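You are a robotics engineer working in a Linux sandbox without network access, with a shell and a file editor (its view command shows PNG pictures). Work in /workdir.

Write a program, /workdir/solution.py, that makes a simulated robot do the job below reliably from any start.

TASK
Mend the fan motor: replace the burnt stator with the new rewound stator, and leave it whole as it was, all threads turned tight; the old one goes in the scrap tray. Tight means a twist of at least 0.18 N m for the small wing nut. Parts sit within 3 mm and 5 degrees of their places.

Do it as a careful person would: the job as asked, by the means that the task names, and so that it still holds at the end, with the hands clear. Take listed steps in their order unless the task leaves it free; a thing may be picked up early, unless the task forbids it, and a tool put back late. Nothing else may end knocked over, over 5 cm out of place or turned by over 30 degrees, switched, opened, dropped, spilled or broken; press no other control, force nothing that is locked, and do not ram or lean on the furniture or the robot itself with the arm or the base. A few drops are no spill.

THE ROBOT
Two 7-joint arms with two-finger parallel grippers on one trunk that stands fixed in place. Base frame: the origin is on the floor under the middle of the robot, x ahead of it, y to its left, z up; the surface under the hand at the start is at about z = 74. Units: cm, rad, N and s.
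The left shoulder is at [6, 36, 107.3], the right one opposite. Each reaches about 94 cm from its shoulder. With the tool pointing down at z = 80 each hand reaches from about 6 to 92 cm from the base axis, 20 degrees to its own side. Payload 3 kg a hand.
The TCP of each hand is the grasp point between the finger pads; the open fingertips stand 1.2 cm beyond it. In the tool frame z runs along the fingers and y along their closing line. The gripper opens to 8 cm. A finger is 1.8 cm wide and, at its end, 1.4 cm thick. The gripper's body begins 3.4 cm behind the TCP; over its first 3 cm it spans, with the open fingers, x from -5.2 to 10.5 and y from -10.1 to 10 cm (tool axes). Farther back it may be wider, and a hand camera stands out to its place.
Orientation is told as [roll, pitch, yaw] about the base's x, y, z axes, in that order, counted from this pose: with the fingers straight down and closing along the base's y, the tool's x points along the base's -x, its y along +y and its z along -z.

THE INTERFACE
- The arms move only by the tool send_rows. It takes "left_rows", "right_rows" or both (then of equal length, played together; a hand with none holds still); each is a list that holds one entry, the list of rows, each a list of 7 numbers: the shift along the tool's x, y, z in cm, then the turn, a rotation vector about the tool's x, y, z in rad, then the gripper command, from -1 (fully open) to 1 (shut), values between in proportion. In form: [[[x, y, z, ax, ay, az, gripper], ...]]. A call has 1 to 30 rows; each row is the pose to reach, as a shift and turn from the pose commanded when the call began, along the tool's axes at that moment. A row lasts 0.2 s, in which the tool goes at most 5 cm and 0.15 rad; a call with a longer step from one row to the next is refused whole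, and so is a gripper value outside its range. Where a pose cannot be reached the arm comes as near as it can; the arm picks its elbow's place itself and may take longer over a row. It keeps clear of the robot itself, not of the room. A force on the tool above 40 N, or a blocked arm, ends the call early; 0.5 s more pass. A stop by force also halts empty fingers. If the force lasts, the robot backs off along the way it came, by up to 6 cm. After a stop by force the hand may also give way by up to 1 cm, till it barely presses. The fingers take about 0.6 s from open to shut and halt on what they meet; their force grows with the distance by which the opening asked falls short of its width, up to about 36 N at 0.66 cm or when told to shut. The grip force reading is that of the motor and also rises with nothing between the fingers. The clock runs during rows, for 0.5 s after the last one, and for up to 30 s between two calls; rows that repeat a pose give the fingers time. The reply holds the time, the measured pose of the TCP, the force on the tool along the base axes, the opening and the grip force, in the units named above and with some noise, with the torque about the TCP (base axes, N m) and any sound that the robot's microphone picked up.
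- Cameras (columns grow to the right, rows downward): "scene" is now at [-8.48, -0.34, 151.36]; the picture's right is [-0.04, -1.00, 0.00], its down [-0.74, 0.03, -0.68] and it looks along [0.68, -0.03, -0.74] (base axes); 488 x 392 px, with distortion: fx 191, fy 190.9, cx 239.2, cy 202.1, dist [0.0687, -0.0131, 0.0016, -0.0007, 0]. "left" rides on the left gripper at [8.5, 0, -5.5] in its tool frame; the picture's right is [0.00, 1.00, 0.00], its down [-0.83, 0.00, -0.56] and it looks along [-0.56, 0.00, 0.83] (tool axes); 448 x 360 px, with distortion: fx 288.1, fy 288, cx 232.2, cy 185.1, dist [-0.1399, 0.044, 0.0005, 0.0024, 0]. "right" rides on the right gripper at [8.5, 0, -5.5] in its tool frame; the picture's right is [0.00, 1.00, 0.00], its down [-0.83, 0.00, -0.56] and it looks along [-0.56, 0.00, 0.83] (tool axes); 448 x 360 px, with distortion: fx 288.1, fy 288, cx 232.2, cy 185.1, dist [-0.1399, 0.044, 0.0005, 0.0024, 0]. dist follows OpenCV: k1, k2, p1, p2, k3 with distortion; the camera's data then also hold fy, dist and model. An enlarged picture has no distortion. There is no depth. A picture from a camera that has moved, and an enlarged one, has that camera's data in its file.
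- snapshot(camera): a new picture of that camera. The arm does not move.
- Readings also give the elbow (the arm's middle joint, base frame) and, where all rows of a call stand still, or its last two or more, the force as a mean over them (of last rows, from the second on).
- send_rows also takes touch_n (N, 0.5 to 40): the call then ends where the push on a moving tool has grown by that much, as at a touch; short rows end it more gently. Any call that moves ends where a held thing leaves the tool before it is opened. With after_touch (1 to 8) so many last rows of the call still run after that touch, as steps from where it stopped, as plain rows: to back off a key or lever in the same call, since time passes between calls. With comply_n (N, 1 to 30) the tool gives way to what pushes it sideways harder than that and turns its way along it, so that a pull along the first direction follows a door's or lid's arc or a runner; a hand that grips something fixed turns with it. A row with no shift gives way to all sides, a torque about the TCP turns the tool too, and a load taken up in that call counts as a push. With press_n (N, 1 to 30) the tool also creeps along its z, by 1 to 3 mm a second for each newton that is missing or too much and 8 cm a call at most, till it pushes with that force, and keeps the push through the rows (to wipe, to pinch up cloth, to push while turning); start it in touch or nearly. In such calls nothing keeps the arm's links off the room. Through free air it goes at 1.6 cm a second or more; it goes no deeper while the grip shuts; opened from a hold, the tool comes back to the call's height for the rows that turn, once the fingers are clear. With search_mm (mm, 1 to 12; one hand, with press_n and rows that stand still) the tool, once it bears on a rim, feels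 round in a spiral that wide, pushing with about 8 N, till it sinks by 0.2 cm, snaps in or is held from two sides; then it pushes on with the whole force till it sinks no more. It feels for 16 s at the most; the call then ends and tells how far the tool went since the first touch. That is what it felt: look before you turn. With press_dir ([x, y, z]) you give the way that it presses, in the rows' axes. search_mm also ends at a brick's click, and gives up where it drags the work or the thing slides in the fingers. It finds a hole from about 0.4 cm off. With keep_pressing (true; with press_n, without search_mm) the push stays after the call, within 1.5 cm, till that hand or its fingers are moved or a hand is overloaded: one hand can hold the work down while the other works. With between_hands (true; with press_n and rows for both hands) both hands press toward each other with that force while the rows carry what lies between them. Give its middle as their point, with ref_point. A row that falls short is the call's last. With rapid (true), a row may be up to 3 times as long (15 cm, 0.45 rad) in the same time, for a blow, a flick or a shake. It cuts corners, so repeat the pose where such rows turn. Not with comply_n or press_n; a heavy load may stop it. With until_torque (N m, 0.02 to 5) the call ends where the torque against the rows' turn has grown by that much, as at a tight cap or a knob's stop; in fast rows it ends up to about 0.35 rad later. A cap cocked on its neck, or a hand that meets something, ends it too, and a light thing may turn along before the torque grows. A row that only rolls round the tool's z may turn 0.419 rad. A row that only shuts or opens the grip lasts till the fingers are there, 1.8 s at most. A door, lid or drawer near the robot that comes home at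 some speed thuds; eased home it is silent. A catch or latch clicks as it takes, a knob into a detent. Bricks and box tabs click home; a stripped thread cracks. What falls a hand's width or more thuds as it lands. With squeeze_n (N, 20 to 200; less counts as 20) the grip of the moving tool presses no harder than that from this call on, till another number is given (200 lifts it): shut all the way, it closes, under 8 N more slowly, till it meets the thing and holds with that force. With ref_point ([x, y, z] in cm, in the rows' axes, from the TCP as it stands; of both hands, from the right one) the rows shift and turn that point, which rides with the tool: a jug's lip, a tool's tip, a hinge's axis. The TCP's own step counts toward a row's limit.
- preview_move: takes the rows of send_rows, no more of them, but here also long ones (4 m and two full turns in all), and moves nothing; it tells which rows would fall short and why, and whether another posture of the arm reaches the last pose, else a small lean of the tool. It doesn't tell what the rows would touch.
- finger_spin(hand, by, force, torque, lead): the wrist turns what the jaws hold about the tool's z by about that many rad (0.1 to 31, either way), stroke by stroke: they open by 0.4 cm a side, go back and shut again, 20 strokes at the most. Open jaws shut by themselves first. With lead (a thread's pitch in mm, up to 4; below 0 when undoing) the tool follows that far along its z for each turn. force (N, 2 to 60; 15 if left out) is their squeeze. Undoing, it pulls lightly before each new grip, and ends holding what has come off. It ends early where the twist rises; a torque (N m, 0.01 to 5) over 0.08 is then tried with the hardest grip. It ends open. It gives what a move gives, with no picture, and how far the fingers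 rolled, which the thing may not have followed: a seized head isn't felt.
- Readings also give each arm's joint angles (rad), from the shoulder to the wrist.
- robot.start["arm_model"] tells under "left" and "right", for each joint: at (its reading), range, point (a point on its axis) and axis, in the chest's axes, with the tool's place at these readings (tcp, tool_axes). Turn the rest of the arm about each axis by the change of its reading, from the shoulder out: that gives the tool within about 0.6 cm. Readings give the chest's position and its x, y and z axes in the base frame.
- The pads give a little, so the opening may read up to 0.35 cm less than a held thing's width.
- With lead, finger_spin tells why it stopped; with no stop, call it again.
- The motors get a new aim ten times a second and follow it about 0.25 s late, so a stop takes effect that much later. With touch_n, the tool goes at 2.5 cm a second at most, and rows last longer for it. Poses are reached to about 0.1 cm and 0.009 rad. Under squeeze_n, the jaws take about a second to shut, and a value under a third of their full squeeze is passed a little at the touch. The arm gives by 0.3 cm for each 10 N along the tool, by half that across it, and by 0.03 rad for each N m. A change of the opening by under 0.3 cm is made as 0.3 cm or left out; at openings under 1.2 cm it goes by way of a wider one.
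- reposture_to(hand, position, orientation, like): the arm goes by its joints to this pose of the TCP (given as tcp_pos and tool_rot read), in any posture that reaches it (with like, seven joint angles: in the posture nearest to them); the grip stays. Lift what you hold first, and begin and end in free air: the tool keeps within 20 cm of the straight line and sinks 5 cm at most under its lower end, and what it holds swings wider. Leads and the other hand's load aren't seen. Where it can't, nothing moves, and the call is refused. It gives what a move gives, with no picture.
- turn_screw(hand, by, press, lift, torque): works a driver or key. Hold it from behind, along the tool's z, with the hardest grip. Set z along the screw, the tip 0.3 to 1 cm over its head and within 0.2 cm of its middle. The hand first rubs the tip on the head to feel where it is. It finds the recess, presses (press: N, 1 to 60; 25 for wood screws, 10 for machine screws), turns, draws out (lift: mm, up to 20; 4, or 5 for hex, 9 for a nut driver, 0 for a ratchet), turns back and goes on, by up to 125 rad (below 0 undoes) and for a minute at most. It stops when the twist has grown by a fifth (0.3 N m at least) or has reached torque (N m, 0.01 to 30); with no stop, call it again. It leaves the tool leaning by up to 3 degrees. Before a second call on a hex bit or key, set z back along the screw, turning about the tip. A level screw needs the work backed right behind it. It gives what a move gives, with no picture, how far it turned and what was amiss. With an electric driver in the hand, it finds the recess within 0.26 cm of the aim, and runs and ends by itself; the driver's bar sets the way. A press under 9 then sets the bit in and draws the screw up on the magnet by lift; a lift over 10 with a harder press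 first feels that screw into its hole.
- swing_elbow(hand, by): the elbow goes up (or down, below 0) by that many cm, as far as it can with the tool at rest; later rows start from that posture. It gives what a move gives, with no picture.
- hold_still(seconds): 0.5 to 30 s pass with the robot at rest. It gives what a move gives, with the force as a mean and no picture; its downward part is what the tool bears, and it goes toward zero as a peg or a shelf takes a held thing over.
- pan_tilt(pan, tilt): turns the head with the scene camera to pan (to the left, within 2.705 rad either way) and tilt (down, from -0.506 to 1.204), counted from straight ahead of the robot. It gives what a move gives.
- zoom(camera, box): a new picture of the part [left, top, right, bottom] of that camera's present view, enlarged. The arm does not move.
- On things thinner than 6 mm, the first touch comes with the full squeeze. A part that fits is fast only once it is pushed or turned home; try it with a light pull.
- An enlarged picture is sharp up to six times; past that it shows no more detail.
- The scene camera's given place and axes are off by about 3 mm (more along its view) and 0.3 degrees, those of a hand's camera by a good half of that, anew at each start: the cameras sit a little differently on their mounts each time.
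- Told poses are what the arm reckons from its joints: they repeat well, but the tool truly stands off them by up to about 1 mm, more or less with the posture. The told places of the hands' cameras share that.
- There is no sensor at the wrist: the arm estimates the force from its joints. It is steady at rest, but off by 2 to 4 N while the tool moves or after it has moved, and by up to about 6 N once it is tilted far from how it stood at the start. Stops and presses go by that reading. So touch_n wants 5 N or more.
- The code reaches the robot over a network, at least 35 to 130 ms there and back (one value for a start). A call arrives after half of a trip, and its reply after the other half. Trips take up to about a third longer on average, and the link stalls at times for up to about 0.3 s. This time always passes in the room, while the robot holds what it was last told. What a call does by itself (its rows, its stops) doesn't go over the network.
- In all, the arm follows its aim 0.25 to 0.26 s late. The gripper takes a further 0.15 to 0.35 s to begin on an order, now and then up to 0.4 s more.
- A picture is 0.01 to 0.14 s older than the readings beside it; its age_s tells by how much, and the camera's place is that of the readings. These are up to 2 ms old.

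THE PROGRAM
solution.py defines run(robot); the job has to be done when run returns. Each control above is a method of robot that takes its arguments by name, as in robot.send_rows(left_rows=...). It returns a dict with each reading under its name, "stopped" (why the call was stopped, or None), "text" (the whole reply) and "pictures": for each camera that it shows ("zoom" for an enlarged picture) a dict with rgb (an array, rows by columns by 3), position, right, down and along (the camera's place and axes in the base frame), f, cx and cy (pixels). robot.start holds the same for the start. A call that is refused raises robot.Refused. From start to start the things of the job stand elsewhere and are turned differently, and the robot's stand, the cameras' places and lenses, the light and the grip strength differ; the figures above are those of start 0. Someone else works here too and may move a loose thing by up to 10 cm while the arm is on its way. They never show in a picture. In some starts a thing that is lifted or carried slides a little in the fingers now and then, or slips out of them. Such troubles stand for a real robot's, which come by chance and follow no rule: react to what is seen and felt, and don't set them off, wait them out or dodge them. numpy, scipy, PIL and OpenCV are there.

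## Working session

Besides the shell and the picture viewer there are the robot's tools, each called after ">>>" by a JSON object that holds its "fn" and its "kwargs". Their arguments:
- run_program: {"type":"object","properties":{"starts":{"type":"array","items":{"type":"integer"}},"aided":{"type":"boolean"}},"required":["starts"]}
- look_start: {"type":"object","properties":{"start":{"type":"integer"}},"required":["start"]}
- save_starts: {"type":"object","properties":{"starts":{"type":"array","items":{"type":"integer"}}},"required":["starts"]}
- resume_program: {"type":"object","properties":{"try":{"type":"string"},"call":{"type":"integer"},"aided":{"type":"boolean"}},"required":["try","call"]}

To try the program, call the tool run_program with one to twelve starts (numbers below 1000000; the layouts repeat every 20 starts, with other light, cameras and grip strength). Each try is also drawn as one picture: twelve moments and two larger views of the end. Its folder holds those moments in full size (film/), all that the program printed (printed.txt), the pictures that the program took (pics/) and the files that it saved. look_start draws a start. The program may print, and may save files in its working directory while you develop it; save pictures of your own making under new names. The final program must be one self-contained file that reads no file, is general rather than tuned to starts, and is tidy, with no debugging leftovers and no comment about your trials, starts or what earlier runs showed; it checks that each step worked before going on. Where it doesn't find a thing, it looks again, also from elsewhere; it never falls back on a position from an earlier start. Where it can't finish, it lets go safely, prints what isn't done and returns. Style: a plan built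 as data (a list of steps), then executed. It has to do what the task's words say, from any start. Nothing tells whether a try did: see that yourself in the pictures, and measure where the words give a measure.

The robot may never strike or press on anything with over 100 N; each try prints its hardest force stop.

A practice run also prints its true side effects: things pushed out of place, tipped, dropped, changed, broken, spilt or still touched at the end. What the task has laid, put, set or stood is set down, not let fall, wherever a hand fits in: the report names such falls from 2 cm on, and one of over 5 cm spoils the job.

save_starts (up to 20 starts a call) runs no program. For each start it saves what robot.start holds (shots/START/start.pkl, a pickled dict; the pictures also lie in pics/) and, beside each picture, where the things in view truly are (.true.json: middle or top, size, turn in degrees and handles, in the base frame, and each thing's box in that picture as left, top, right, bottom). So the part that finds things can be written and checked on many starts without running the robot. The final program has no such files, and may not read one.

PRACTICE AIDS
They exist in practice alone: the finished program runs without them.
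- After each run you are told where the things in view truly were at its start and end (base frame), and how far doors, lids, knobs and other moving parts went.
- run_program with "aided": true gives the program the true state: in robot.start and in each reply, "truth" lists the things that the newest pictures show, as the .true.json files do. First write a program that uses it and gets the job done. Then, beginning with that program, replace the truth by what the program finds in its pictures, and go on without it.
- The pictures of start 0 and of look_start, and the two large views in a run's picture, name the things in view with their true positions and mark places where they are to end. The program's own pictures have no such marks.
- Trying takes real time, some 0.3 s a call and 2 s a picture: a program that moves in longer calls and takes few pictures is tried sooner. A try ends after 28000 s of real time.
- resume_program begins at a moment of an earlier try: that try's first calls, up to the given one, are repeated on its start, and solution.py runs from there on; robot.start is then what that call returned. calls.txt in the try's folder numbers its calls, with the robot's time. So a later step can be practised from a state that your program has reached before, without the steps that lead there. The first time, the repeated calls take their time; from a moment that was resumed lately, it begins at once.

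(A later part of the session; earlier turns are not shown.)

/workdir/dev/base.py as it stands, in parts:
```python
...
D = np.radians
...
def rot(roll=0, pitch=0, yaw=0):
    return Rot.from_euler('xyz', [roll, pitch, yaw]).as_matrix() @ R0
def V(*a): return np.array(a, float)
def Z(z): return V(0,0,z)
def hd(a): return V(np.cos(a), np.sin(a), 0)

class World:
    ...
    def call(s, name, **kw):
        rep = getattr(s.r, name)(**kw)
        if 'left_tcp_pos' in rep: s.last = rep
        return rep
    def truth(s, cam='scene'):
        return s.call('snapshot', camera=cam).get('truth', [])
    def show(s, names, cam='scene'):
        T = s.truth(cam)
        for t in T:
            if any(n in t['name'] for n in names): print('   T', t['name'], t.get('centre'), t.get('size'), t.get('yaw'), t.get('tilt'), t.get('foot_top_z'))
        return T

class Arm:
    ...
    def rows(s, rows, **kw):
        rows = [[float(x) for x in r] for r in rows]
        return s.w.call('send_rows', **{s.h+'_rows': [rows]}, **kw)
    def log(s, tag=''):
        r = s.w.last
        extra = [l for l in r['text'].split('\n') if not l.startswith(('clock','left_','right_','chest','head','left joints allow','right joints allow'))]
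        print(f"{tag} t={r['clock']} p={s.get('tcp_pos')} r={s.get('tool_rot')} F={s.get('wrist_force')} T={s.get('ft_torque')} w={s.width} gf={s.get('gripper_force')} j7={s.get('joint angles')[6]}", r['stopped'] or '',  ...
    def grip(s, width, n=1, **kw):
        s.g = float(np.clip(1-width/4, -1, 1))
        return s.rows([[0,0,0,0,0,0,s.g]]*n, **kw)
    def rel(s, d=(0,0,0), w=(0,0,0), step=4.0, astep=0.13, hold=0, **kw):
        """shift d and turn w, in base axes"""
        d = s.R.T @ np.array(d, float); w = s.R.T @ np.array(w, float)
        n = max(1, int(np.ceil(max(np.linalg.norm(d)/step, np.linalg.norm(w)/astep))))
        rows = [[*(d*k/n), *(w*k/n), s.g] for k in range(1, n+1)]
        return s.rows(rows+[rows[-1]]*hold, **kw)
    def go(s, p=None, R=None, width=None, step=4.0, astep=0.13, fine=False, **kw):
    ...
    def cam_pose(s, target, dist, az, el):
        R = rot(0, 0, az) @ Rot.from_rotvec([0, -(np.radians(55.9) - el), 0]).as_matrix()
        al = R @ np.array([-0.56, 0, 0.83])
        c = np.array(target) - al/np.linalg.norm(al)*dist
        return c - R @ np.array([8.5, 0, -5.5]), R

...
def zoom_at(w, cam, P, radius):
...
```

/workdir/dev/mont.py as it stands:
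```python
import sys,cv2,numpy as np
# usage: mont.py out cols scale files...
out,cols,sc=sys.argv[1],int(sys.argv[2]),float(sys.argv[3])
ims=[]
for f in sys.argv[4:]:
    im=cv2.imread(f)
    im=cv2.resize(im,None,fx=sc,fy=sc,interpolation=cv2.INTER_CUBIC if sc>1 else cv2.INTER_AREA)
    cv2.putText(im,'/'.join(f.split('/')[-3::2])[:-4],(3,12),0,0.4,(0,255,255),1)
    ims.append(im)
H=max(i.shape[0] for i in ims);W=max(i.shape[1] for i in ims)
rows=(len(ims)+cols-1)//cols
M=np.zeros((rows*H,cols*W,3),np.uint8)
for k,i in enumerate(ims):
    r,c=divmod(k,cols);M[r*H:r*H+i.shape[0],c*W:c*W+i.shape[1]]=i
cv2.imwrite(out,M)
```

View /workdir/m.png

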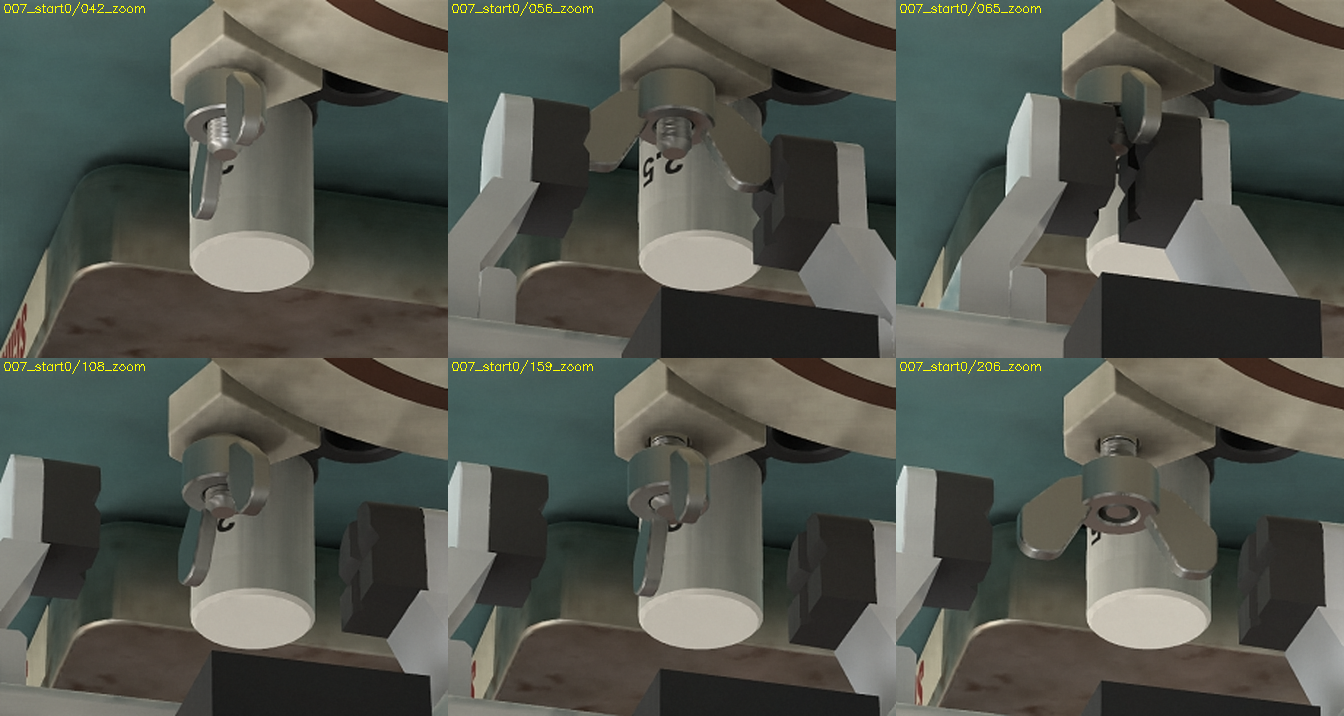

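```bash
cd /workdir; ls -l --time-style=full-iso runs/007_start0/ runs/006_start0/ | grep -E 'solution|film.png|printed'; ls -l --time-style=full-iso solution.py
cat >> dev/base.py <<'E'

def crank_rows(A, S, z0, turns, phase, per=15, rho=1.0, lead=0.1):
    """rows that take the shut fingers round the stud S; phase = heading from stud to fingers"""
    R=A.R; p0=A.p; rows=[]
    n=int(round(abs(turns)*per))
    for k in range(1,n+1):
        a=phase+np.sign(turns)*2*np.pi*k/per
        rows.append([*(R.T@(crank_pt(R,S,a,rho)+Z(z0+np.sign(turns)*lead*k/per)-p0)),0,0,0,1])
    return rows
def crank_pt(R,S,a,rho):
    u=R.T@hd(a)
    lo,hi=0,6
    for _ in range(25):
        m=(lo+hi)/2
        d=np.hypot(max(abs(m*u[0])-0.9,0),max(abs(m*u[1])-1.4,0))
        lo,hi=(m,hi) if d<rho else (lo,m)
    return V(S[0],S[1],0)+lo*hd(a)
def nut(w,S,cam='left'):
    n=[t for t in w.truth(cam) if 'nut' in t['name'] and np.linalg.norm(V(*t['centre'])[:2]-S[:2])<3]
    print('     nut',[(t['centre'],t['yaw'],t['tilt'],t['foot_top_z']) for t in n])
    return n[0] if n else None
E
cat dev/base.py > solution.py; cat >> solution.py <<'E'
import time
def run(robot):
    t0=time.time()
    w=World(robot); L, A = Arm(w,'left'), Arm(w,'right')
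    C=V(48.5,-5,0)
    S=C+8*hd(D(240))
    z=84.55
    A.go(S+Z(88),rot(0,0,0),width=4.6)
    A.go(S+Z(z),rot(0,0,0),fine=True)
    A.grip(0)
    A.rel(w=V(0,0,D(90)),hold=2); A.grip(4.6); n=nut(w,S)
    R=rot(0,0,D(60))
    A.go(S+Z(87),R); A.grip(0)
    ph=D(n['yaw']+90)
    A.go(crank_pt(R,S,ph,1.0)+Z(87),R); A.go(crank_pt(R,S,ph,1.0)+Z(84.3),R,fine=True); A.log('start'); n=nut(w,S)
    z=84.3
    for k in range(10):
        A.rows(crank_rows(A,S,z,1,ph)); z+=0.1
        A.log('crank'); n=nut(w,S)
        if k in (0,7,8,9): zoom_at(w,'left',S+Z(84),3)
    print(time.time()-t0)
E
```

```text
-rw-r--r-- 1 agent agent 1099074 1970-01-01 00:00:00.000000000 +0000 film.png
-rw-r--r-- 1 agent agent    2043 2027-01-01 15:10:29.647574695 +0000 printed.txt
-rw-r--r-- 1 agent agent    5451 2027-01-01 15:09:47.707973845 +0000 solution.py
-rw-r--r-- 1 agent agent 1200407 1970-01-01 00:00:00.000000000 +0000 film.png
-rw-r--r-- 1 agent agent    6350 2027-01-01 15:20:52.735180545 +0000 printed.txt
-rw-r--r-- 1 agent agent    5486 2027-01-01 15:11:34.295966452 +0000 solution.py
-rw-r--r-- 1 agent agent 5486 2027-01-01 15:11:23.556535232 +0000 solution.py
```

>>> {"fn": "resume_program", "kwargs": {"try": "006_start0", "call": 35, "aided": true}}

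```text
start 0: the program ran to its end; ended at 96 s after 45 calls; force stops 0; side effects: none; picture: runs/008_start0/film.png
truly, at the start (base frame, cm): rewound stator middle [66.0, 24.3, 81.7], turned -101.0 degrees; top cover middle [49.4, -5.0, 81.7], turned -90.0 degrees; clip-on capacitor middle [47.6, -6.5, 86.8], turned -120.0 degrees; small wing nut middle [56.5, -5.0, 83.4], turned -90.0 degrees; small wing nut middle [44.5, 1.9, 83.4], turned -90.0 degrees; small wing nut middle [44.5, -11.9, 83.4], turned -90.0 degrees; burnt stator middle [48.5, -5.0, 82.8], turned -90.0 degrees; scrap top [53.5, -37.0, 74.4], turned -90.0 degrees; motor housing middle [48.5, -5.0, 80.0], turned -90.0 degrees; stator rest block middle [66.0, 24.3, 75.3], turned -101.0 degrees; scrap tray middle [53.5, -37.0, 75.5], turned -90.0 degrees; motor leaflet middle [75.1, -11.3, 87.3], turned -85.0 degrees
truly, at the end (base frame, cm): rewound stator middle [66.0, 24.3, 81.7], turned -101.0 degrees; top cover middle [49.5, -5.0, 81.7], turned -90.0 degrees; clip-on capacitor middle [49.1, -22.8, 76.6], turned -123.0 degrees; small wing nut middle [56.5, -5.0, 83.4], turned -90.0 degrees; small wing nut middle [44.5, 1.9, 83.4], turned -90.0 degrees; small wing nut middle [44.5, -12.0, 84.0], turned -60.0 degrees; burnt stator middle [48.5, -5.0, 82.8], turned -90.0 degrees; motor housing middle [48.5, -5.0, 80.0], turned -90.0 degrees; motor leaflet middle [75.1, -11.3, 87.3], turned -85.0 degrees; scrap tray middle [53.5, -37.0, 75.5], turned -90.0 degrees; stator rest block middle [66.0, 24.3, 75.3], turned -101.0 degrees
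     nut [([44.5, -11.9, 83.4], 0.0, 0, [82.5, 84.3])]
start t=58.2 p=[44.56, -9.78, 84.29] r=[0.0, 0.0, 1.047] F=[2.3, 0.4, -1.0] T=[-0.14, 0.44, 0.08] w=0.0 gf=24.6 j7=-1.222  
     nut [([44.5, -11.9, 83.4], 0.0, 0, [82.5, 84.3])]
crank t=61.9 p=[44.47, -9.72, 84.45] r=[0.003, -0.007, 1.046] F=[3.1, 1.6, -0.5] T=[-0.32, 0.58, 0.05] w=0.0 gf=24.8 j7=-1.225  
     nut [([44.5, -11.9, 83.5], -60.0, 0, [82.6, 84.4])]
crank t=65.7 p=[44.54, -9.74, 84.48] r=[0.003, -0.005, 1.046] F=[2.4, -1.0, 0.9] T=[0.09, 0.34, 0.08] w=0.0 gf=25.1 j7=-1.222  
     nut [([44.5, -11.9, 83.6], -60.0, 0, [82.7, 84.5])]
crank t=69.4 p=[44.49, -9.79, 84.61] r=[0.002, -0.007, 1.045] F=[2.5, 0.2, -0.4] T=[-0.06, 0.56, 0.0] w=0.0 gf=25.0 j7=-1.223  
     nut [([44.5, -11.9, 83.7], -60.0, 0, [82.8, 84.6])]
crank t=73.1 p=[44.5, -9.69, 84.67] r=[0.002, -0.005, 1.046] F=[3.0, 2.0, 0.8] T=[-0.03, 0.42, 0.04] w=0.0 gf=24.7 j7=-1.218  
     nut [([44.5, -12.0, 83.8], -64.0, 0, [82.9, 84.7])]
crank t=76.8 p=[44.49, -9.74, 84.84] r=[0.003, -0.005, 1.046] F=[3.1, -0.5, -1.6] T=[0.04, 0.42, -0.02] w=0.0 gf=25.0 j7=-1.213  
     nut [([44.5, -12.0, 83.9], -61.0, 0, [83.0, 84.8])]
crank t=80.4 p=[44.5, -9.75, 84.88] r=[0.002, -0.007, 1.043] F=[4.3, 2.1, 0.1] T=[-0.13, 0.68, 0.13] w=0.0 gf=24.8 j7=-1.213  
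     nut [([44.5, -12.0, 84.0], -62.0, 0, [83.1, 84.9])]
crank t=84.1 p=[44.49, -9.69, 85.01] r=[0.003, -0.007, 1.046] F=[2.5, -0.1, 2.0] T=[0.09, 0.47, 0.06] w=0.0 gf=24.8 j7=-1.21  
     nut [([44.5, -11.9, 84.0], -65.0, 0, [83.1, 84.9])]
crank t=87.8 p=[44.47, -9.77, 85.13] r=[0.004, -0.005, 1.045] F=[1.9, -1.1, -0.1] T=[0.06, 0.37, -0.17] w=0.0 gf=24.2 j7=-1.206  
     nut [([44.5, -12.0, 84.0], -61.0, 0, [83.1, 84.9])]
crank t=91.6 p=[44.58, -9.69, 85.23] r=[0.002, -0.005, 1.045] F=[0.7, -2.1, -0.6] T=[0.1, 0.28, -0.19] w=0.0 gf=24.8 j7=-1.197  
     nut [([44.5, -11.9, 84.0], -64.0, 0, [83.1, 84.9])]
crank t=95.5 p=[44.48, -9.78, 85.26] r=[0.002, -0.005, 1.045] F=[2.0, 0.0, 0.5] T=[-0.08, 0.45, 0.04] w=0.0 gf=24.9 j7=-1.203  
     nut [([44.5, -12.0, 84.0], -60.0, 0, [83.1, 84.9])]
110.86504197120667
```

```bash
cd /workdir; cat dev/base.py > solution.py; cat >> solution.py <<'E'
import time
def run(robot):
    w=World(robot); L, A = Arm(w,'left'), Arm(w,'right')
    C=V(48.5,-5,0)
    S=C+8*hd(D(240))
    A.rel(Z(2.5)); n=nut(w,S)
    yaw=D((n['yaw']-90)%180)
    A.go(S+Z(88),rot(0,0,yaw),width=4.6)
    A.go(S+Z(85.0),rot(0,0,yaw),fine=True)
    zoom_at(w,'right',S+Z(84),2)
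    A.grip(0,squeeze_n=20); A.log('grip')
    A.rel(Z(2),step=0.3,hold=2); A.log('lift'); nut(w,S)
    zoom_at(w,'right',S+Z(85),2.5);zoom_at(w,'left',S+Z(84),3)
    A.rel(w=V(0,0,D(-47)))
    A.rel(Z(-2.3),step=0.1,touch_n=6); A.log('down'); nut(w,S)
    A.grip(4.6); n=nut(w,S)
    R=rot(0,0,D(60))
    A.go(S+Z(87),R); A.grip(0)
    ph=D(n['yaw']+90)
    z=84.8
    A.go(crank_pt(R,S,ph,1.0)+Z(87),R); A.go(crank_pt(R,S,ph,1.0)+Z(z),R,fine=True); A.log('start')
    for k in range(7):
        A.rows(crank_rows(A,S,z,-1,ph)); z-=0.1
        A.log('crank'); n=nut(w,S)
        if n['foot_top_z'][0]<82.65: break
    zoom_at(w,'left',S+Z(84),3)
E
```

```text
(no output)
```

>>> {"fn": "resume_program", "kwargs": {"try": "008_start0", "call": 45, "aided": true}}

```text
start 0: the program crashed; ended at 78 s after 30 calls; force stops 1, the hardest at 50 N; side effects: fm housing is still touched; picture: runs/009_start0/film.png
truly, at the start (base frame, cm): rewound stator middle [66.0, 24.3, 81.7], turned -101.0 degrees; top cover middle [49.4, -5.0, 81.7], turned -90.0 degrees; clip-on capacitor middle [47.6, -6.5, 86.8], turned -120.0 degrees; small wing nut middle [56.5, -5.0, 83.4], turned -90.0 degrees; small wing nut middle [44.5, 1.9, 83.4], turned -90.0 degrees; small wing nut middle [44.5, -11.9, 83.4], turned -90.0 degrees; burnt stator middle [48.5, -5.0, 82.8], turned -90.0 degrees; scrap top [53.5, -37.0, 74.4], turned -90.0 degrees; motor housing middle [48.5, -5.0, 80.0], turned -90.0 degrees; stator rest block middle [66.0, 24.3, 75.3], turned -101.0 degrees; scrap tray middle [53.5, -37.0, 75.5], turned -90.0 degrees; motor leaflet middle [75.1, -11.3, 87.3], turned -85.0 degrees
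truly, at the end (base frame, cm): rewound stator middle [66.0, 24.3, 81.7], turned -101.0 degrees; top cover middle [49.4, -5.0, 81.7], turned -114.0 degrees; clip-on capacitor middle [49.1, -22.8, 76.6], turned -123.0 degrees; small wing nut middle [55.8, -7.8, 83.4], turned -114.0 degrees; small wing nut middle [47.6, 3.4, 83.4], turned -114.0 degrees; small wing nut middle [42.1, -9.3, 83.4], turned -142.0 degrees; burnt stator middle [48.5, -4.6, 82.8], turned -111.0 degrees; scrap top [53.5, -37.0, 74.4], turned -90.0 degrees; motor housing middle [48.5, -4.6, 80.0], turned -114.0 degrees; scrap tray middle [53.5, -37.0, 75.5], turned -90.0 degrees; motor leaflet middle [75.1, -11.3, 87.3], turned -85.0 degrees; stator rest block middle [66.0, 24.3, 75.3], turned -101.0 degrees
     nut [([44.5, -11.9, 83.4], 0.0, 0, [82.5, 84.3])]
grip t=60.0 p=[44.52, -11.96, 85.0] r=[0.001, 0.004, 1.569] F=[1.7, 1.2, -1.1] T=[-0.18, 0.32, 0.05] w=3.3 gf=17.3 j7=-1.738  
lift t=61.1 p=[44.56, -11.98, 86.0] r=[0.002, 0.0, 1.569] F=[1.8, 0.3, -0.4] T=[-0.13, 0.55, -0.25] w=2.83 gf=0.0 j7=-1.73 stopped in row 4 (right hand): the held thing left the tool; the commanded pose is now the measured one ['stopped in row 4 (right hand): the held thing left the tool; the commanded pose is now the measured one']
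     nut [([44.5, -11.9, 83.4], 0.0, 0, [82.5, 84.3])]
down t=65.4 p=[44.53, -11.96, 85.54] r=[0.002, -0.002, 0.75] F=[-0.6, 0.5, 2.9] T=[-0.2, -0.01, 0.13] w=0.0 gf=27.9 j7=-0.97 stopped in row 7 (right hand): the force on the tool changed by as much as was asked; the commanded pose now lies on the row's line, as far along as the tool got ["stopped in row 7 (right hand): the force on the tool changed by as much as was asked; the commanded pose now lies on the row's line, as far along as the tool got"]
     nut [([44.5, -11.9, 83.4], 0.0, 0, [82.5, 84.3])]
     nut [([44.5, -11.9, 83.4], -1.0, 0, [82.5, 84.3])]
start t=74.7 p=[44.54, -9.77, 84.82] r=[-0.002, 0.005, 1.049] F=[0.5, -0.2, 0.3] T=[-0.27, 0.2, -0.11] w=0.0 gf=0.0 j7=-1.208  
crank t=78.2 p=[42.77, -11.05, 84.81] r=[0.0, 0.026, 1.056] F=[-2.4, -2.1, 1.0] T=[-0.26, 0.23, 0.15] w=0.0 gf=0.1 j7=-1.21 stopped in row 15 (right hand): the force on the tool passed its limit at 50 N (the readings are from after the stop); the commanded pose is now the measured one ['stops so far: 1, the hardest at 50 N', 'stopped in row 15 (right hand): the force on the tool passed its limit at 50 N (the readings are from after the stop); the commanded pose is now the measured one']
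     nut []
Traceback (most recent call last):
  File "solution.py", line 139, in run
    if n['foot_top_z'][0]<82.65: break
       ~^^^^^^^^^^^^^^
TypeError: 'NoneType' object is not subscriptable
```

```bash
cd /workdir; tail -3 runs/008_start0/calls.txt;  tail -3 runs/009_start0/calls.txt; head -3 runs/009_start0/calls.txt; python dev/mont.py m.png 4 1 $(ls runs/009_start0/pics/*zoom.png | tail -4)
```

```text
78 95.5 s snapshot
79 95.6 s snapshot
80 95.7 s zoom
73 74.7 s send_rows
74 78.2 s send_rows
75 78.3 s snapshot
1 2.8 s send_rows
2 8.7 s send_rows
3 9.5 s send_rows
```

View /workdir/m.png

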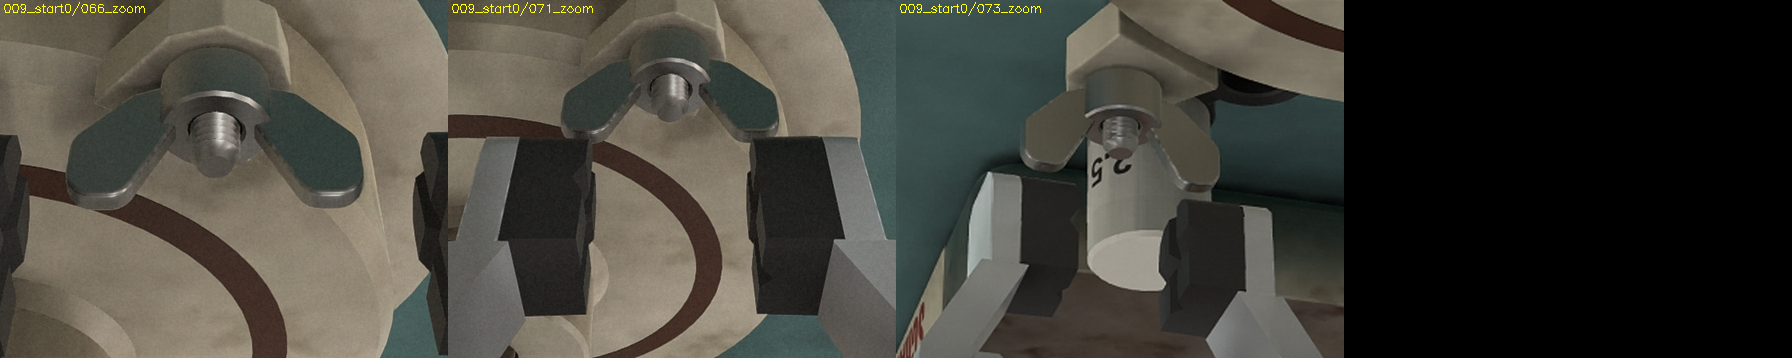

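```bash
cd /workdir; python - <<'E'
s=open('dev/base.py').read()
t=open('solution.py').read()
t=t[t.index('import time'):]
s=s.replace("r['stopped'] or '', extra or '')","[e[:150] for e in extra] or '')")
open('dev/base.py','w').write(s)
open('solution.py','w').write(s+t)
E
```

```text
(no output)
```

>>> {"fn": "resume_program", "kwargs": {"try": "008_start0", "call": 80, "aided": true}}

```text
start 0: the program ran to its end; ended at 142 s after 40 calls; force stops 0; side effects: fm nut2 is still touched; picture: runs/010_start0/film.png
truly, at the start (base frame, cm): rewound stator middle [66.0, 24.3, 81.7], turned -101.0 degrees; top cover middle [49.4, -5.0, 81.7], turned -90.0 degrees; clip-on capacitor middle [47.6, -6.5, 86.8], turned -120.0 degrees; small wing nut middle [56.5, -5.0, 83.4], turned -90.0 degrees; small wing nut middle [44.5, 1.9, 83.4], turned -90.0 degrees; small wing nut middle [44.5, -11.9, 83.4], turned -90.0 degrees; burnt stator middle [48.5, -5.0, 82.8], turned -90.0 degrees; scrap top [53.5, -37.0, 74.4], turned -90.0 degrees; motor housing middle [48.5, -5.0, 80.0], turned -90.0 degrees; stator rest block middle [66.0, 24.3, 75.3], turned -101.0 degrees; scrap tray middle [53.5, -37.0, 75.5], turned -90.0 degrees; motor leaflet middle [75.1, -11.3, 87.3], turned -85.0 degrees
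truly, at the end (base frame, cm): rewound stator middle [66.0, 24.3, 81.7], turned -101.0 degrees; top cover middle [49.4, -5.0, 81.7], turned -90.0 degrees; clip-on capacitor middle [49.1, -22.8, 76.6], turned -123.0 degrees; small wing nut middle [56.5, -5.0, 83.4], turned -90.0 degrees; small wing nut middle [44.5, 1.9, 83.4], turned -90.0 degrees; small wing nut middle [44.4, -11.9, 83.5], turned -56.0 degrees; burnt stator middle [48.5, -5.0, 82.8], turned -90.0 degrees; motor housing middle [48.5, -5.0, 80.0], turned -90.0 degrees; scrap tray middle [53.5, -37.0, 75.5], turned -90.0 degrees; motor leaflet middle [75.1, -11.3, 87.3], turned -85.0 degrees; stator rest block middle [66.0, 24.3, 75.3], turned -101.0 degrees
     nut [([44.5, -12.0, 84.0], -60.0, 0, [83.1, 84.9])]
grip t=103.1 p=[44.49, -11.98, 85.01] r=[0.002, 0.003, 0.522] F=[2.0, -2.5, 0.5] T=[0.14, 0.36, 0.1] w=3.33 gf=17.2 j7=-0.752 
lift t=105.5 p=[44.5, -11.93, 87.0] r=[0.002, 0.002, 0.523] F=[2.7, 0.6, -0.8] T=[-0.33, 0.51, -0.02] w=3.33 gf=17.1 j7=-0.728 
     nut [([44.5, -11.8, 86.0], -60.0, 0, [85.1, 86.9])]
down t=112.8 p=[44.5, -11.93, 85.23] r=[0.005, 0.0, -0.292] F=[1.8, 2.8, 2.3] T=[-0.29, 0.17, 0.07] w=3.33 gf=17.3 j7=0.024 ["stopped in row 21 (right hand): the force on the tool changed by as much as was asked; the commanded pose now lies on the row's line, as far along as "]
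     nut [([44.5, -11.9, 84.2], -107.0, 1, [83.3, 85.1])]
     nut [([44.5, -11.9, 84.0], -107.0, 0, [83.1, 84.9])]
start t=123.6 p=[46.84, -12.63, 84.82] r=[0.0, -0.005, 1.054] F=[1.7, 1.7, 1.1] T=[-0.14, 0.39, 0.11] w=0.0 gf=0.7 j7=-1.29 
crank t=127.2 p=[46.84, -12.64, 84.7] r=[0.0, -0.005, 1.054] F=[1.6, 2.0, 0.5] T=[0.06, 0.49, 0.01] w=0.0 gf=0.6 j7=-1.293 
     nut [([44.5, -11.9, 83.9], -55.0, 0, [83.0, 84.8])]
crank t=130.9 p=[46.81, -12.52, 84.54] r=[0.0, -0.003, 1.054] F=[2.4, 3.1, 0.6] T=[0.04, 0.39, 0.17] w=0.0 gf=0.7 j7=-1.29 
     nut [([44.5, -11.9, 83.8], -51.0, 0, [82.9, 84.7])]
crank t=134.5 p=[46.91, -12.78, 84.52] r=[0.0, -0.003, 1.054] F=[0.8, 3.5, 1.6] T=[-0.11, 0.61, -0.15] w=0.0 gf=0.9 j7=-1.293 
     nut [([44.5, -11.9, 83.7], -55.0, 0, [82.8, 84.6])]
crank t=138.2 p=[46.89, -12.67, 84.47] r=[-0.002, -0.003, 1.053] F=[5.0, 3.8, -0.1] T=[-0.41, 0.57, 0.07] w=0.0 gf=0.7 j7=-1.29 
     nut [([44.5, -11.9, 83.6], -54.0, 0, [82.7, 84.5])]
crank t=142.0 p=[46.78, -12.64, 84.29] r=[0.0, -0.003, 1.053] F=[2.1, 4.0, 0.7] T=[-0.15, 0.42, -0.1] w=0.0 gf=1.6 j7=-1.299 
     nut [([44.4, -11.9, 83.5], -56.0, 0, [82.6, 84.4])]
```

```bash
cd /workdir; tail -1 runs/010_start0/calls.txt; python dev/mont.py m.png 4 1 $(ls runs/010_start0/pics/*zoom.png | tail -4)
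```

```text
120 142.2 s zoom
```

View /workdir/m.png

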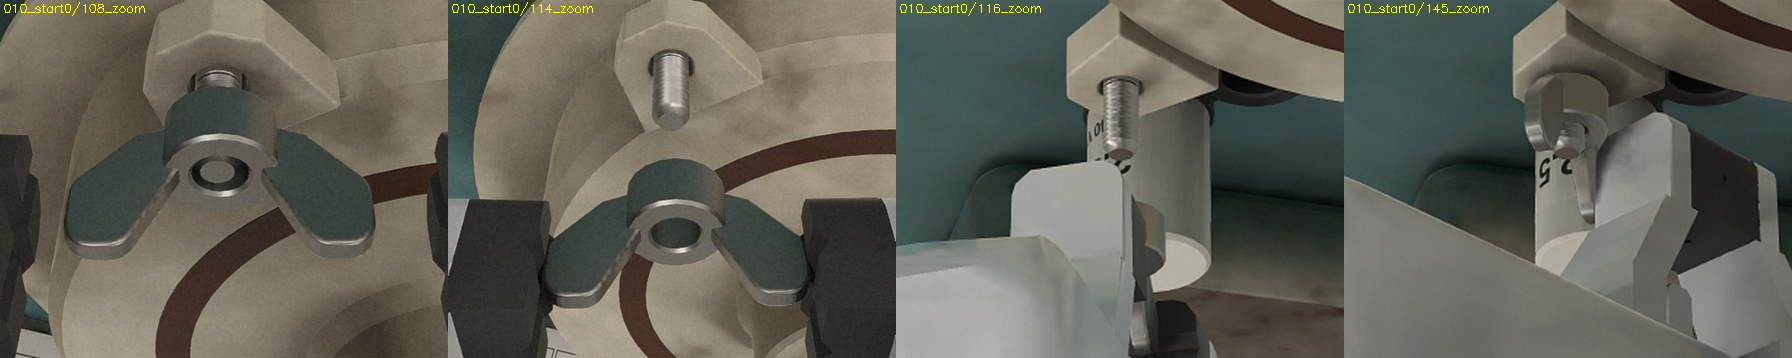

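```bash
cd /workdir; cat dev/base.py > solution.py; cat >> solution.py <<'E'
def run(robot):
    w=World(robot); L, A = Arm(w,'left'), Arm(w,'right')
    C=V(48.5,-5,0)
    S=C+8*hd(D(240))
    A.rel(Z(2.5))
    A.go(S+Z(87),rot(0,0,D(120)),width=4.6)
    z=84.65
    A.go(S+Z(z),rot(0,0,D(120)),fine=True); A.grip(0,squeeze_n=200); A.log('g')
    A.go(S+Z(z),rot(0,0,D(0))); A.log('t'); A.grip(4.6); nut(w,S)
    A.go(S+Z(z),rot(0,0,D(90))); A.grip(0); A.log('g')
    A.go(S+Z(z-.03),rot(0,0,D(0))); A.log('t'); A.grip(4.6); nut(w,S)
    z=84.6
    A.go(S+Z(z),rot(0,0,D(90))); A.grip(0); A.log('g')
    A.go(S+Z(z),rot(0,0,D(0))); A.log('t'); A.grip(4.6); nut(w,S)
    for k in range(2):
        A.go(S+Z(z),rot(0,0,D(90))); A.grip(0); A.log('g')
        for j in range(12):
            A.rel(w=V(0,0,D(-7.5)),hold=2); A.log(f' {j}')
            if j%3==2: nut(w,S)
        A.grip(4.6); n=nut(w,S)
E
```

```text
(no output)
```

>>> {"fn": "resume_program", "kwargs": {"try": "010_start0", "call": 120, "aided": true}}

```text
start 0: the program ran to its end; ended at 222 s after 60 calls; force stops 0; side effects: none; picture: runs/011_start0/film.png
truly, at the start (base frame, cm): rewound stator middle [66.0, 24.3, 81.7], turned -101.0 degrees; top cover middle [49.4, -5.0, 81.7], turned -90.0 degrees; clip-on capacitor middle [47.6, -6.5, 86.8], turned -120.0 degrees; small wing nut middle [56.5, -5.0, 83.4], turned -90.0 degrees; small wing nut middle [44.5, 1.9, 83.4], turned -90.0 degrees; small wing nut middle [44.5, -11.9, 83.4], turned -90.0 degrees; burnt stator middle [48.5, -5.0, 82.8], turned -90.0 degrees; scrap top [53.5, -37.0, 74.4], turned -90.0 degrees; motor housing middle [48.5, -5.0, 80.0], turned -90.0 degrees; stator rest block middle [66.0, 24.3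, 75.3], turned -101.0 degrees; scrap tray middle [53.5, -37.0, 75.5], turned -90.0 degrees; motor leaflet middle [75.1, -11.3, 87.3], turned -85.0 degrees
truly, at the end (base frame, cm): rewound stator middle [66.0, 24.3, 81.7], turned -101.0 degrees; top cover middle [49.4, -5.0, 81.7], turned -92.0 degrees; clip-on capacitor middle [49.1, -22.8, 76.6], turned -123.0 degrees; small wing nut middle [56.5, -5.2, 83.4], turned -92.0 degrees; small wing nut middle [44.7, 2.0, 83.4], turned -92.0 degrees; small wing nut middle [44.3, -11.8, 83.4], turned -163.0 degrees; burnt stator middle [48.5, -5.0, 82.8], turned -91.0 degrees; motor housing middle [48.5, -5.0, 80.0], turned -92.0 degrees; scrap tray middle [53.5, -37.0, 75.5], turned -90.0 degrees; motor leaflet middle [75.1, -11.3, 87.3], turned -85.0 degrees; stator rest block middle [66.0, 24.3, 75.3], turned -101.0 degrees
gf=36.0 j7=-0.637 
     nut [([44.4, -11.9, 83.4], -61.0, 0, [82.5, 84.3])]
 9 t=194.9 p=[44.48, -11.95, 84.59] r=[-0.002, -0.004, 0.265] F=[2.1, -0.5, 0.1] T=[0.1, 0.43, -0.24] w=3.28 gf=35.9 j7=-0.508 
 10 t=196.3 p=[44.48, -11.96, 84.59] r=[-0.002, -0.004, 0.133] F=[3.3, -0.3, 1.1] T=[0.1, 0.44, -0.13] w=3.28 gf=36.1 j7=-0.38 
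 11 t=197.7 p=[44.48, -11.96, 84.59] r=[0.0, 0.002, 0.003] F=[2.5, 0.1, -0.6] T=[-0.05, 0.53, -0.01] w=3.28 gf=36.4 j7=-0.251 
     nut [([44.4, -11.9, 83.4], -84.0, 0, [82.5, 84.3])]
     nut [([44.4, -11.9, 83.4], -84.0, 0, [82.5, 84.3])]
g t=203.8 p=[44.5, -11.86, 84.64] r=[0.002, 0.003, 1.569] F=[0.5, 1.4, -0.3] T=[-0.24, 0.4, -0.26] w=0.52 gf=35.8 j7=-1.73 
 0 t=205.2 p=[44.52, -11.87, 84.64] r=[-0.002, 0.003, 1.444] F=[2.2, -1.5, 0.5] T=[-0.06, 0.44, -0.04] w=0.52 gf=35.9 j7=-1.614 
 1 t=206.6 p=[44.53, -11.88, 84.64] r=[-0.002, 0.004, 1.311] F=[1.0, 0.1, 0.7] T=[0.0, 0.2, -0.12] w=0.52 gf=36.1 j7=-1.491 
 2 t=208.0 p=[44.55, -11.88, 84.64] r=[-0.002, 0.004, 1.18] F=[0.3, -0.3, 0.5] T=[0.01, 0.32, 0.07] w=0.52 gf=36.1 j7=-1.367 
     nut [([44.4, -11.9, 83.4], -105.0, 0, [82.5, 84.3])]
 3 t=209.4 p=[44.56, -11.89, 84.65] r=[-0.002, 0.003, 1.051] F=[1.8, 0.3, 0.5] T=[0.08, 0.41, 0.09] w=0.52 gf=36.4 j7=-1.246 
 4 t=210.8 p=[44.57, -11.9, 84.65] r=[-0.002, 0.003, 0.918] F=[2.2, -0.5, -1.4] T=[0.09, 0.46, 0.04] w=0.52 gf=36.6 j7=-1.126 
 5 t=212.2 p=[44.58, -11.91, 84.65] r=[-0.005, 0.003, 0.796] F=[2.6, 0.1, 0.5] T=[-0.01, 0.48, 0.28] w=0.52 gf=35.7 j7=-1.007 
     nut [([44.4, -11.9, 83.4], -125.0, 0, [82.5, 84.3])]
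 6 t=213.7 p=[44.53, -11.89, 84.65] r=[0.0, 0.002, 0.667] F=[2.5, 0.2, 1.6] T=[0.02, 0.44, 0.46] w=0.52 gf=35.3 j7=-0.888 
 7 t=215.1 p=[44.54, -11.91, 84.65] r=[-0.004, 0.007, 0.532] F=[2.1, 2.1, 1.4] T=[-0.12, 0.35, 0.38] w=0.55 gf=35.9 j7=-0.754 
 8 t=216.4 p=[44.53, -11.91, 84.65] r=[-0.005, 0.004, 0.409] F=[1.6, 0.5, 1.5] T=[0.12, 0.33, 0.55] w=0.57 gf=35.6 j7=-0.641 
     nut [([44.4, -11.9, 83.4], -145.0, 0, [82.5, 84.3])]
 9 t=218.1 p=[44.48, -11.92, 84.63] r=[-0.007, 0.0, 0.283] F=[1.9, 0.4, 1.5] T=[-0.01, 0.45, 0.6] w=0.57 gf=35.6 j7=-0.52 
 10 t=219.4 p=[44.43, -11.88, 84.63] r=[-0.003, 0.002, 0.152] F=[-0.1, 1.1, 1.1] T=[-0.13, 0.32, 0.59] w=0.6 gf=36.0 j7=-0.393 
 11 t=220.8 p=[44.44, -11.87, 84.63] r=[0.0, 0.003, 0.019] F=[-1.8, 0.0, 1.3] T=[-0.07, 0.35, 0.65] w=0.73 gf=36.1 j7=-0.267 
     nut [([44.3, -11.8, 83.4], -163.0, 0, [82.5, 84.3])]
     nut [([44.3, -11.8, 83.4], -163.0, 0, [82.5, 84.3])]
```

```bash
cd /workdir; cat dev/base.py > solution.py; cat >> solution.py <<'E'
def tilted(az, th=D(45)):
    return rot(0,0,az+np.pi) @ Rot.from_rotvec([0,th,0]).as_matrix()
def run(robot):
    w=World(robot); L, A = Arm(w,'left'), Arm(w,'right')
    C=V(48.5,-5,0)
    for al,g0,cr,py in ((240,0,60,-5),(120,-90,-60,5),(0,0,40,0)):
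        S=C+8*hd(D(al))
        A.go(S+Z(90),rot(0,0,D(g0)),width=4.6)
        A.go(S+Z(84.6),rot(0,0,D(g0)),fine=True)
        A.grip(0,squeeze_n=200); A.log('g')
        A.go(S+Z(84.6),rot(0,0,D(g0+60))); A.log('t'); A.grip(4.6)
        R=rot(0,0,D(cr)); ph=D(60)
        A.rel(Z(2))
        A.go(crank_pt(R,S,ph,1.0)+Z(86.5),R,width=0); z=84.55
        A.go(crank_pt(R,S,ph,1.0)+Z(z),R)
        for t in (2,2,2,1+((cr-60)%180)/360):
            A.rows(crank_rows(A,S,z,t,ph,per=12)); z=min(z+0.1*t,85.15)
        A.log('crank'); A.rel(Z(2)); n=nut(w,S,'right')
        yaw=D((n['yaw']-90-cr+90)%180+cr-90)
        A.go(S+Z(87.5),rot(0,0,yaw),width=4.6)
        A.go(S+Z(85.0),rot(0,0,yaw),fine=True)
        A.grip(0,squeeze_n=20); A.log('grip')
        A.rel(Z(6),step=1); A.log('lift')
        P=C+V(-16,py,0)
        A.go(P+Z(91),rot()); A.go(P+Z(76.6),rot())
        A.rel(Z(-1.2),step=0.1,touch_n=5); A.log('touch'); A.grip(4.6)
        A.go(P+Z(91))
    w.show(['nut','housing'])
    L.go(*L.cam_pose(C+V(0,-3,84), 42, D(-40), D(25))); L.log('L')
    R=tilted(D(270))
    A.go(C+V(0,-3,94),R,width=6.5); A.log('tilt')
    zoom_at(w,'right',C+Z(84),9)
    A.go(C+V(0,-3,87),R); 
    A.go(C+V(0,-0.2,84.2),R,fine=True,step=1); A.log('at hub')
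    zoom_at(w,'left',C+Z(85),9); w.call('snapshot',camera='right')
    A.grip(0,squeeze_n=200); A.log('g')
    for k in range(2):
        A.rel(Z(1),step=0.3,hold=2); A.log('lift'); w.show(['cover','housing'],'left')
    A.rel(Z(5),step=0.5,hold=2); A.log('lift'); w.show(['cover','housing','bear','ring','spac','wash'],'left')
    zoom_at(w,'left',C+Z(85),9); w.call('snapshot',camera='right')
E
```

```text
(no output)
```

>>> {"fn": "resume_program", "kwargs": {"try": "006_start0", "call": 35, "aided": true}}

```text
start 0: the program ran to its end; ended at 212 s after 104 calls; force stops 1, the hardest at 55 N; side effects: fm cover is still touched; picture: runs/012_start0/film.png
truly, at the start (base frame, cm): rewound stator middle [66.0, 24.3, 81.7], turned -101.0 degrees; top cover middle [49.4, -5.0, 81.7], turned -90.0 degrees; clip-on capacitor middle [47.6, -6.5, 86.8], turned -120.0 degrees; small wing nut middle [56.5, -5.0, 83.4], turned -90.0 degrees; small wing nut middle [44.5, 1.9, 83.4], turned -90.0 degrees; small wing nut middle [44.5, -11.9, 83.4], turned -90.0 degrees; burnt stator middle [48.5, -5.0, 82.8], turned -90.0 degrees; scrap top [53.5, -37.0, 74.4], turned -90.0 degrees; motor housing middle [48.5, -5.0, 80.0], turned -90.0 degrees; stator rest block middle [66.0, 24.3, 75.3], turned -101.0 degrees; scrap tray middle [53.5, -37.0, 75.5], turned -90.0 degrees; motor leaflet middle [75.1, -11.3, 87.3], turned -85.0 degrees
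truly, at the end (base frame, cm): rewound stator middle [66.0, 24.3, 81.7], turned -101.0 degrees; upper bearing middle [48.4, -4.9, 81.7], turned -89.0 degrees; thrust ring middle [48.4, -4.9, 82.6], turned -89.0 degrees; top cover middle [49.3, -5.0, 88.7], turned -90.0 degrees; clip-on capacitor middle [49.1, -22.8, 76.6], turned -123.0 degrees; small wing nut middle [32.3, -4.9, 74.9], turned 90.0 degrees; small wing nut middle [28.7, -1.6, 74.6], turned -135.0 degrees; small wing nut middle [32.5, -10.5, 74.9], turned -90.0 degrees; burnt stator middle [48.4, -4.9, 82.8], turned -89.0 degrees; scrap top [53.5, -37.0, 74.4], turned -90.0 degrees; motor housing middle [48.4, -4.9, 80.0], turned -89.0 degrees; motor leaflet middle [75.1, -11.3, 87.3], turned -85.0 degrees; scrap tray middle [53.5, -37.0, 75.5], turned -90.0 degrees; stator rest block middle [66.0, 24.3, 75.3], turned -101.0 degrees
.002, -0.002, 0.017] F=[1.0, -0.2, -0.6] T=[0.07, 0.32, 0.01] w=3.33 gf=17.4 j7=0.073 
lift t=184.3 p=[56.48, -5.03, 91.01] r=[0.003, -0.002, 0.017] F=[1.4, 1.0, -1.9] T=[-0.21, 0.36, -0.13] w=3.33 gf=17.6 j7=0.131 
touch t=189.9 p=[32.42, -4.94, 76.04] r=[0.0, 0.007, 0.005] F=[1.3, 1.1, -0.1] T=[-0.13, 0.39, -0.01] w=3.33 gf=17.0 j7=0.089 ["stopped in row 7 (right hand): the force on the tool changed by as much as was asked; the commanded pose now lies on the row's line, as far along as t"]
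   T small wing nut [32.3, -4.9, 74.9] [3.4, 1.4, 1.8] 90.0 0 [74.0, 75.8]
   T small wing nut [28.7, -1.6, 74.6] [3.4, 1.4, 1.8] -135.0 118 [73.5, 75.6]
   T small wing nut [32.5, -10.5, 74.9] [3.4, 1.4, 1.8] -90.0 0 [74.0, 75.8]
   T motor housing [48.4, -4.9, 80.0] [18.0, 17.7, 7.6] -89.0 0 [76.2, 83.8]
L t=194.5 p=[27.21, 10.06, 101.35] r=[0.005, -0.541, -0.691] F=[0.2, 0.7, -1.0] T=[-0.2, -0.05, -0.02] w=8.01 gf=0.1 j7=-0.604 
tilt t=197.9 p=[48.49, -8.01, 94.01] r=[0.003, 0.787, 1.571] F=[0.4, 0.7, -0.3] T=[0.03, 0.06, 0.13] w=6.55 gf=0.1 j7=-0.312 
at hub t=203.4 p=[48.48, -5.19, 84.24] r=[-0.008, 0.783, 1.569] F=[2.8, 0.6, 1.9] T=[0.07, 0.74, -0.23] w=6.55 gf=0.1 j7=-0.195 ['stops so far: 1, the hardest at 55 N']
g t=205.3 p=[48.49, -5.22, 84.21] r=[-0.003, 0.784, 1.571] F=[2.4, 1.5, 1.2] T=[-0.03, 0.72, -0.24] w=4.58 gf=35.9 j7=-0.197 ['stops so far: 1, the hardest at 55 N']
lift t=207.1 p=[48.45, -5.28, 85.18] r=[-0.005, 0.785, 1.571] F=[1.1, 1.9, -1.8] T=[-0.01, 0.42, -0.16] w=4.58 gf=36.3 j7=-0.206 ['stops so far: 1, the hardest at 55 N']
   T top cover [49.3, -5.0, 82.7] [15.8, 15.9, 5.0] -90.0 0 [80.2, 85.2]
   T motor housing [48.4, -4.9, 80.0] [18.0, 17.7, 7.6] -89.0 0 [76.2, 83.8]
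lift t=209.0 p=[48.45, -5.29, 86.19] r=[-0.005, 0.785, 1.571] F=[1.7, 0.3, -0.9] T=[0.16, 0.34, -0.06] w=4.58 gf=35.9 j7=-0.215 ['stops so far: 1, the hardest at 55 N']
   T top cover [49.3, -5.0, 83.7] [15.8, 15.9, 5.0] -90.0 0 [81.2, 86.2]
   T motor housing [48.4, -4.9, 80.0] [18.0, 17.7, 7.6] -89.0 0 [76.2, 83.8]
lift t=212.0 p=[48.42, -5.32, 91.18] r=[-0.005, 0.785, 1.571] F=[1.7, -1.5, -3.3] T=[-0.1, 0.46, 0.06] w=4.58 gf=36.2 j7=-0.262 ['stops so far: 1, the hardest at 55 N']
   T upper bearing [48.4, -4.9, 81.7] [3.5, 3.5, 1.1] -89.0 0 [81.2, 82.3]
   T thrust ring [48.4, -4.9, 82.6] [3.0, 3.0, 0.7] -89.0 0 [82.3, 83.0]
   T top cover [49.3, -5.0, 88.7] [15.8, 15.9, 5.0] -90.0 0 [86.2, 91.2]
   T motor housing [48.4, -4.9, 80.0] [18.0, 17.7, 7.6] -89.0 0 [76.2, 83.8]
```

```bash
cd /workdir; head -24 runs/012_start0/printed.txt | cut -c1-260; tail -1 runs/012_start0/calls.txt; python dev/mont.py m.png 3 1 $(ls runs/012_start0/pics/*.png | tail -12 | grep -v _left.png) 
```

```text
g t=43.6 p=[44.52, -11.99, 84.58] r=[0.002, 0.0, -0.003] F=[3.2, -2.6, 1.5] T=[0.05, 0.5, 0.19] w=3.3 gf=36.3 j7=-0.264 
t t=46.0 p=[44.54, -12.02, 84.6] r=[-0.002, 0.002, 1.044] F=[2.3, -8.6, 1.1] T=[0.15, 0.52, 0.09] w=3.3 gf=36.6 j7=-1.262 
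crank t=69.7 p=[45.43, -10.33, 85.25] r=[0.004, -0.004, 1.043] F=[2.3, 0.3, -0.9] T=[-0.03, 0.48, 0.17] w=0.0 gf=25.0 j7=-1.215 
     nut [([44.5, -12.0, 84.0], -61.0, 0, [83.1, 84.9])]
grip t=75.2 p=[44.54, -11.99, 85.04] r=[-0.003, -0.001, 0.503] F=[4.3, -1.6, 0.6] T=[-0.01, 0.36, 0.06] w=3.33 gf=17.2 j7=-0.731 
lift t=77.2 p=[44.43, -11.92, 91.06] r=[0.0, -0.001, 0.505] F=[1.7, 0.7, -0.2] T=[-0.18, 0.33, 0.15] w=3.33 gf=17.1 j7=-0.667 
touch t=82.5 p=[32.54, -9.96, 75.94] r=[-0.003, -0.005, -0.003] F=[3.9, -0.9, 2.6] T=[0.05, 0.62, -0.01] w=3.33 gf=17.3 j7=-0.222 ["stopped in row 9 (right hand): the force on the tool changed by as much as was asked; the commanded pose now lies on the row's l
g t=94.0 p=[44.5, 1.94, 84.67] r=[0.002, 0.005, -1.576] F=[5.5, 0.6, 2.2] T=[-0.05, 0.72, 0.17] w=0.52 gf=35.7 j7=1.758 
t t=96.3 p=[44.44, 1.89, 84.62] r=[0.0, 0.002, -0.524] F=[-1.3, -0.1, 3.5] T=[-0.05, 0.26, -0.07] w=0.52 gf=36.4 j7=0.819 
crank t=122.0 p=[43.59, 3.59, 85.3] r=[0.002, 0.003, -1.045] F=[2.2, 2.7, 1.7] T=[-0.44, 0.38, 0.02] w=0.0 gf=25.9 j7=1.482 
     nut [([44.3, 1.9, 84.0], -5.0, 0, [83.1, 84.9])]
grip t=129.3 p=[44.48, 1.97, 85.08] r=[0.009, 0.002, -1.658] F=[0.0, 0.6, 2.3] T=[-0.01, 0.21, 0.04] w=3.33 gf=17.9 j7=1.885 
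lift t=131.3 p=[44.57, 1.93, 91.04] r=[0.007, 0.0, -1.658] F=[2.8, 1.9, -2.1] T=[-0.26, 0.56, -0.05] w=3.33 gf=17.3 j7=1.916 
touch t=138.5 p=[32.49, -0.04, 75.36] r=[-0.002, 0.0, 0.003] F=[1.9, 0.3, 1.4] T=[-0.19, 0.23, 0.14] w=0.0 gf=27.8 j7=0.216 
g t=148.7 p=[56.5, -4.98, 84.6] r=[0.0, 0.0, 0.001] F=[4.7, 0.2, -1.2] T=[-0.15, 0.57, -0.1] w=3.3 gf=36.2 j7=0.086 
t t=151.1 p=[56.49, -4.96, 84.62] r=[-0.002, -0.002, 1.049] F=[1.8, 3.5, 0.5] T=[-0.03, 0.18, -0.13] w=3.3 gf=36.3 j7=-0.866 
crank t=175.7 p=[54.86, -5.99, 85.26] r=[0.002, -0.002, 0.696] F=[2.9, 1.8, -0.6] T=[-0.1, 0.44, 0.07] w=0.0 gf=27.8 j7=-0.546 
     nut [([56.5, -4.9, 84.0], 91.0, 0, [83.1, 84.9])]
grip t=182.3 p=[56.49, -4.98, 85.0] r=[0.002, -0.002, 0.017] F=[1.0, -0.2, -0.6] T=[0.07, 0.32, 0.01] w=3.33 gf=17.4 j7=0.073 
lift t=184.3 p=[56.48, -5.03, 91.01] r=[0.003, -0.002, 0.017] F=[1.4, 1.0, -1.9] T=[-0.21, 0.36, -0.13] w=3.33 gf=17.6 j7=0.131 
touch t=189.9 p=[32.42, -4.94, 76.04] r=[0.0, 0.007, 0.005] F=[1.3, 1.1, -0.1] T=[-0.13, 0.39, -0.01] w=3.33 gf=17.0 j7=0.089 ["stopped in row 7 (right hand): the force on the tool changed by as much as was asked; the commanded pose now lies on the row's line,
   T small wing nut [32.3, -4.9, 74.9] [3.4, 1.4, 1.8] 90.0 0 [74.0, 75.8]
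   T small wing nut [28.7, -1.6, 74.6] [3.4, 1.4, 1.8] -135.0 118 [73.5, 75.6]
   T small wing nut [32.5, -10.5, 74.9] [3.4, 1.4, 1.8] -90.0 0 [74.0, 75.8]
139 212.4 s snapshot
```

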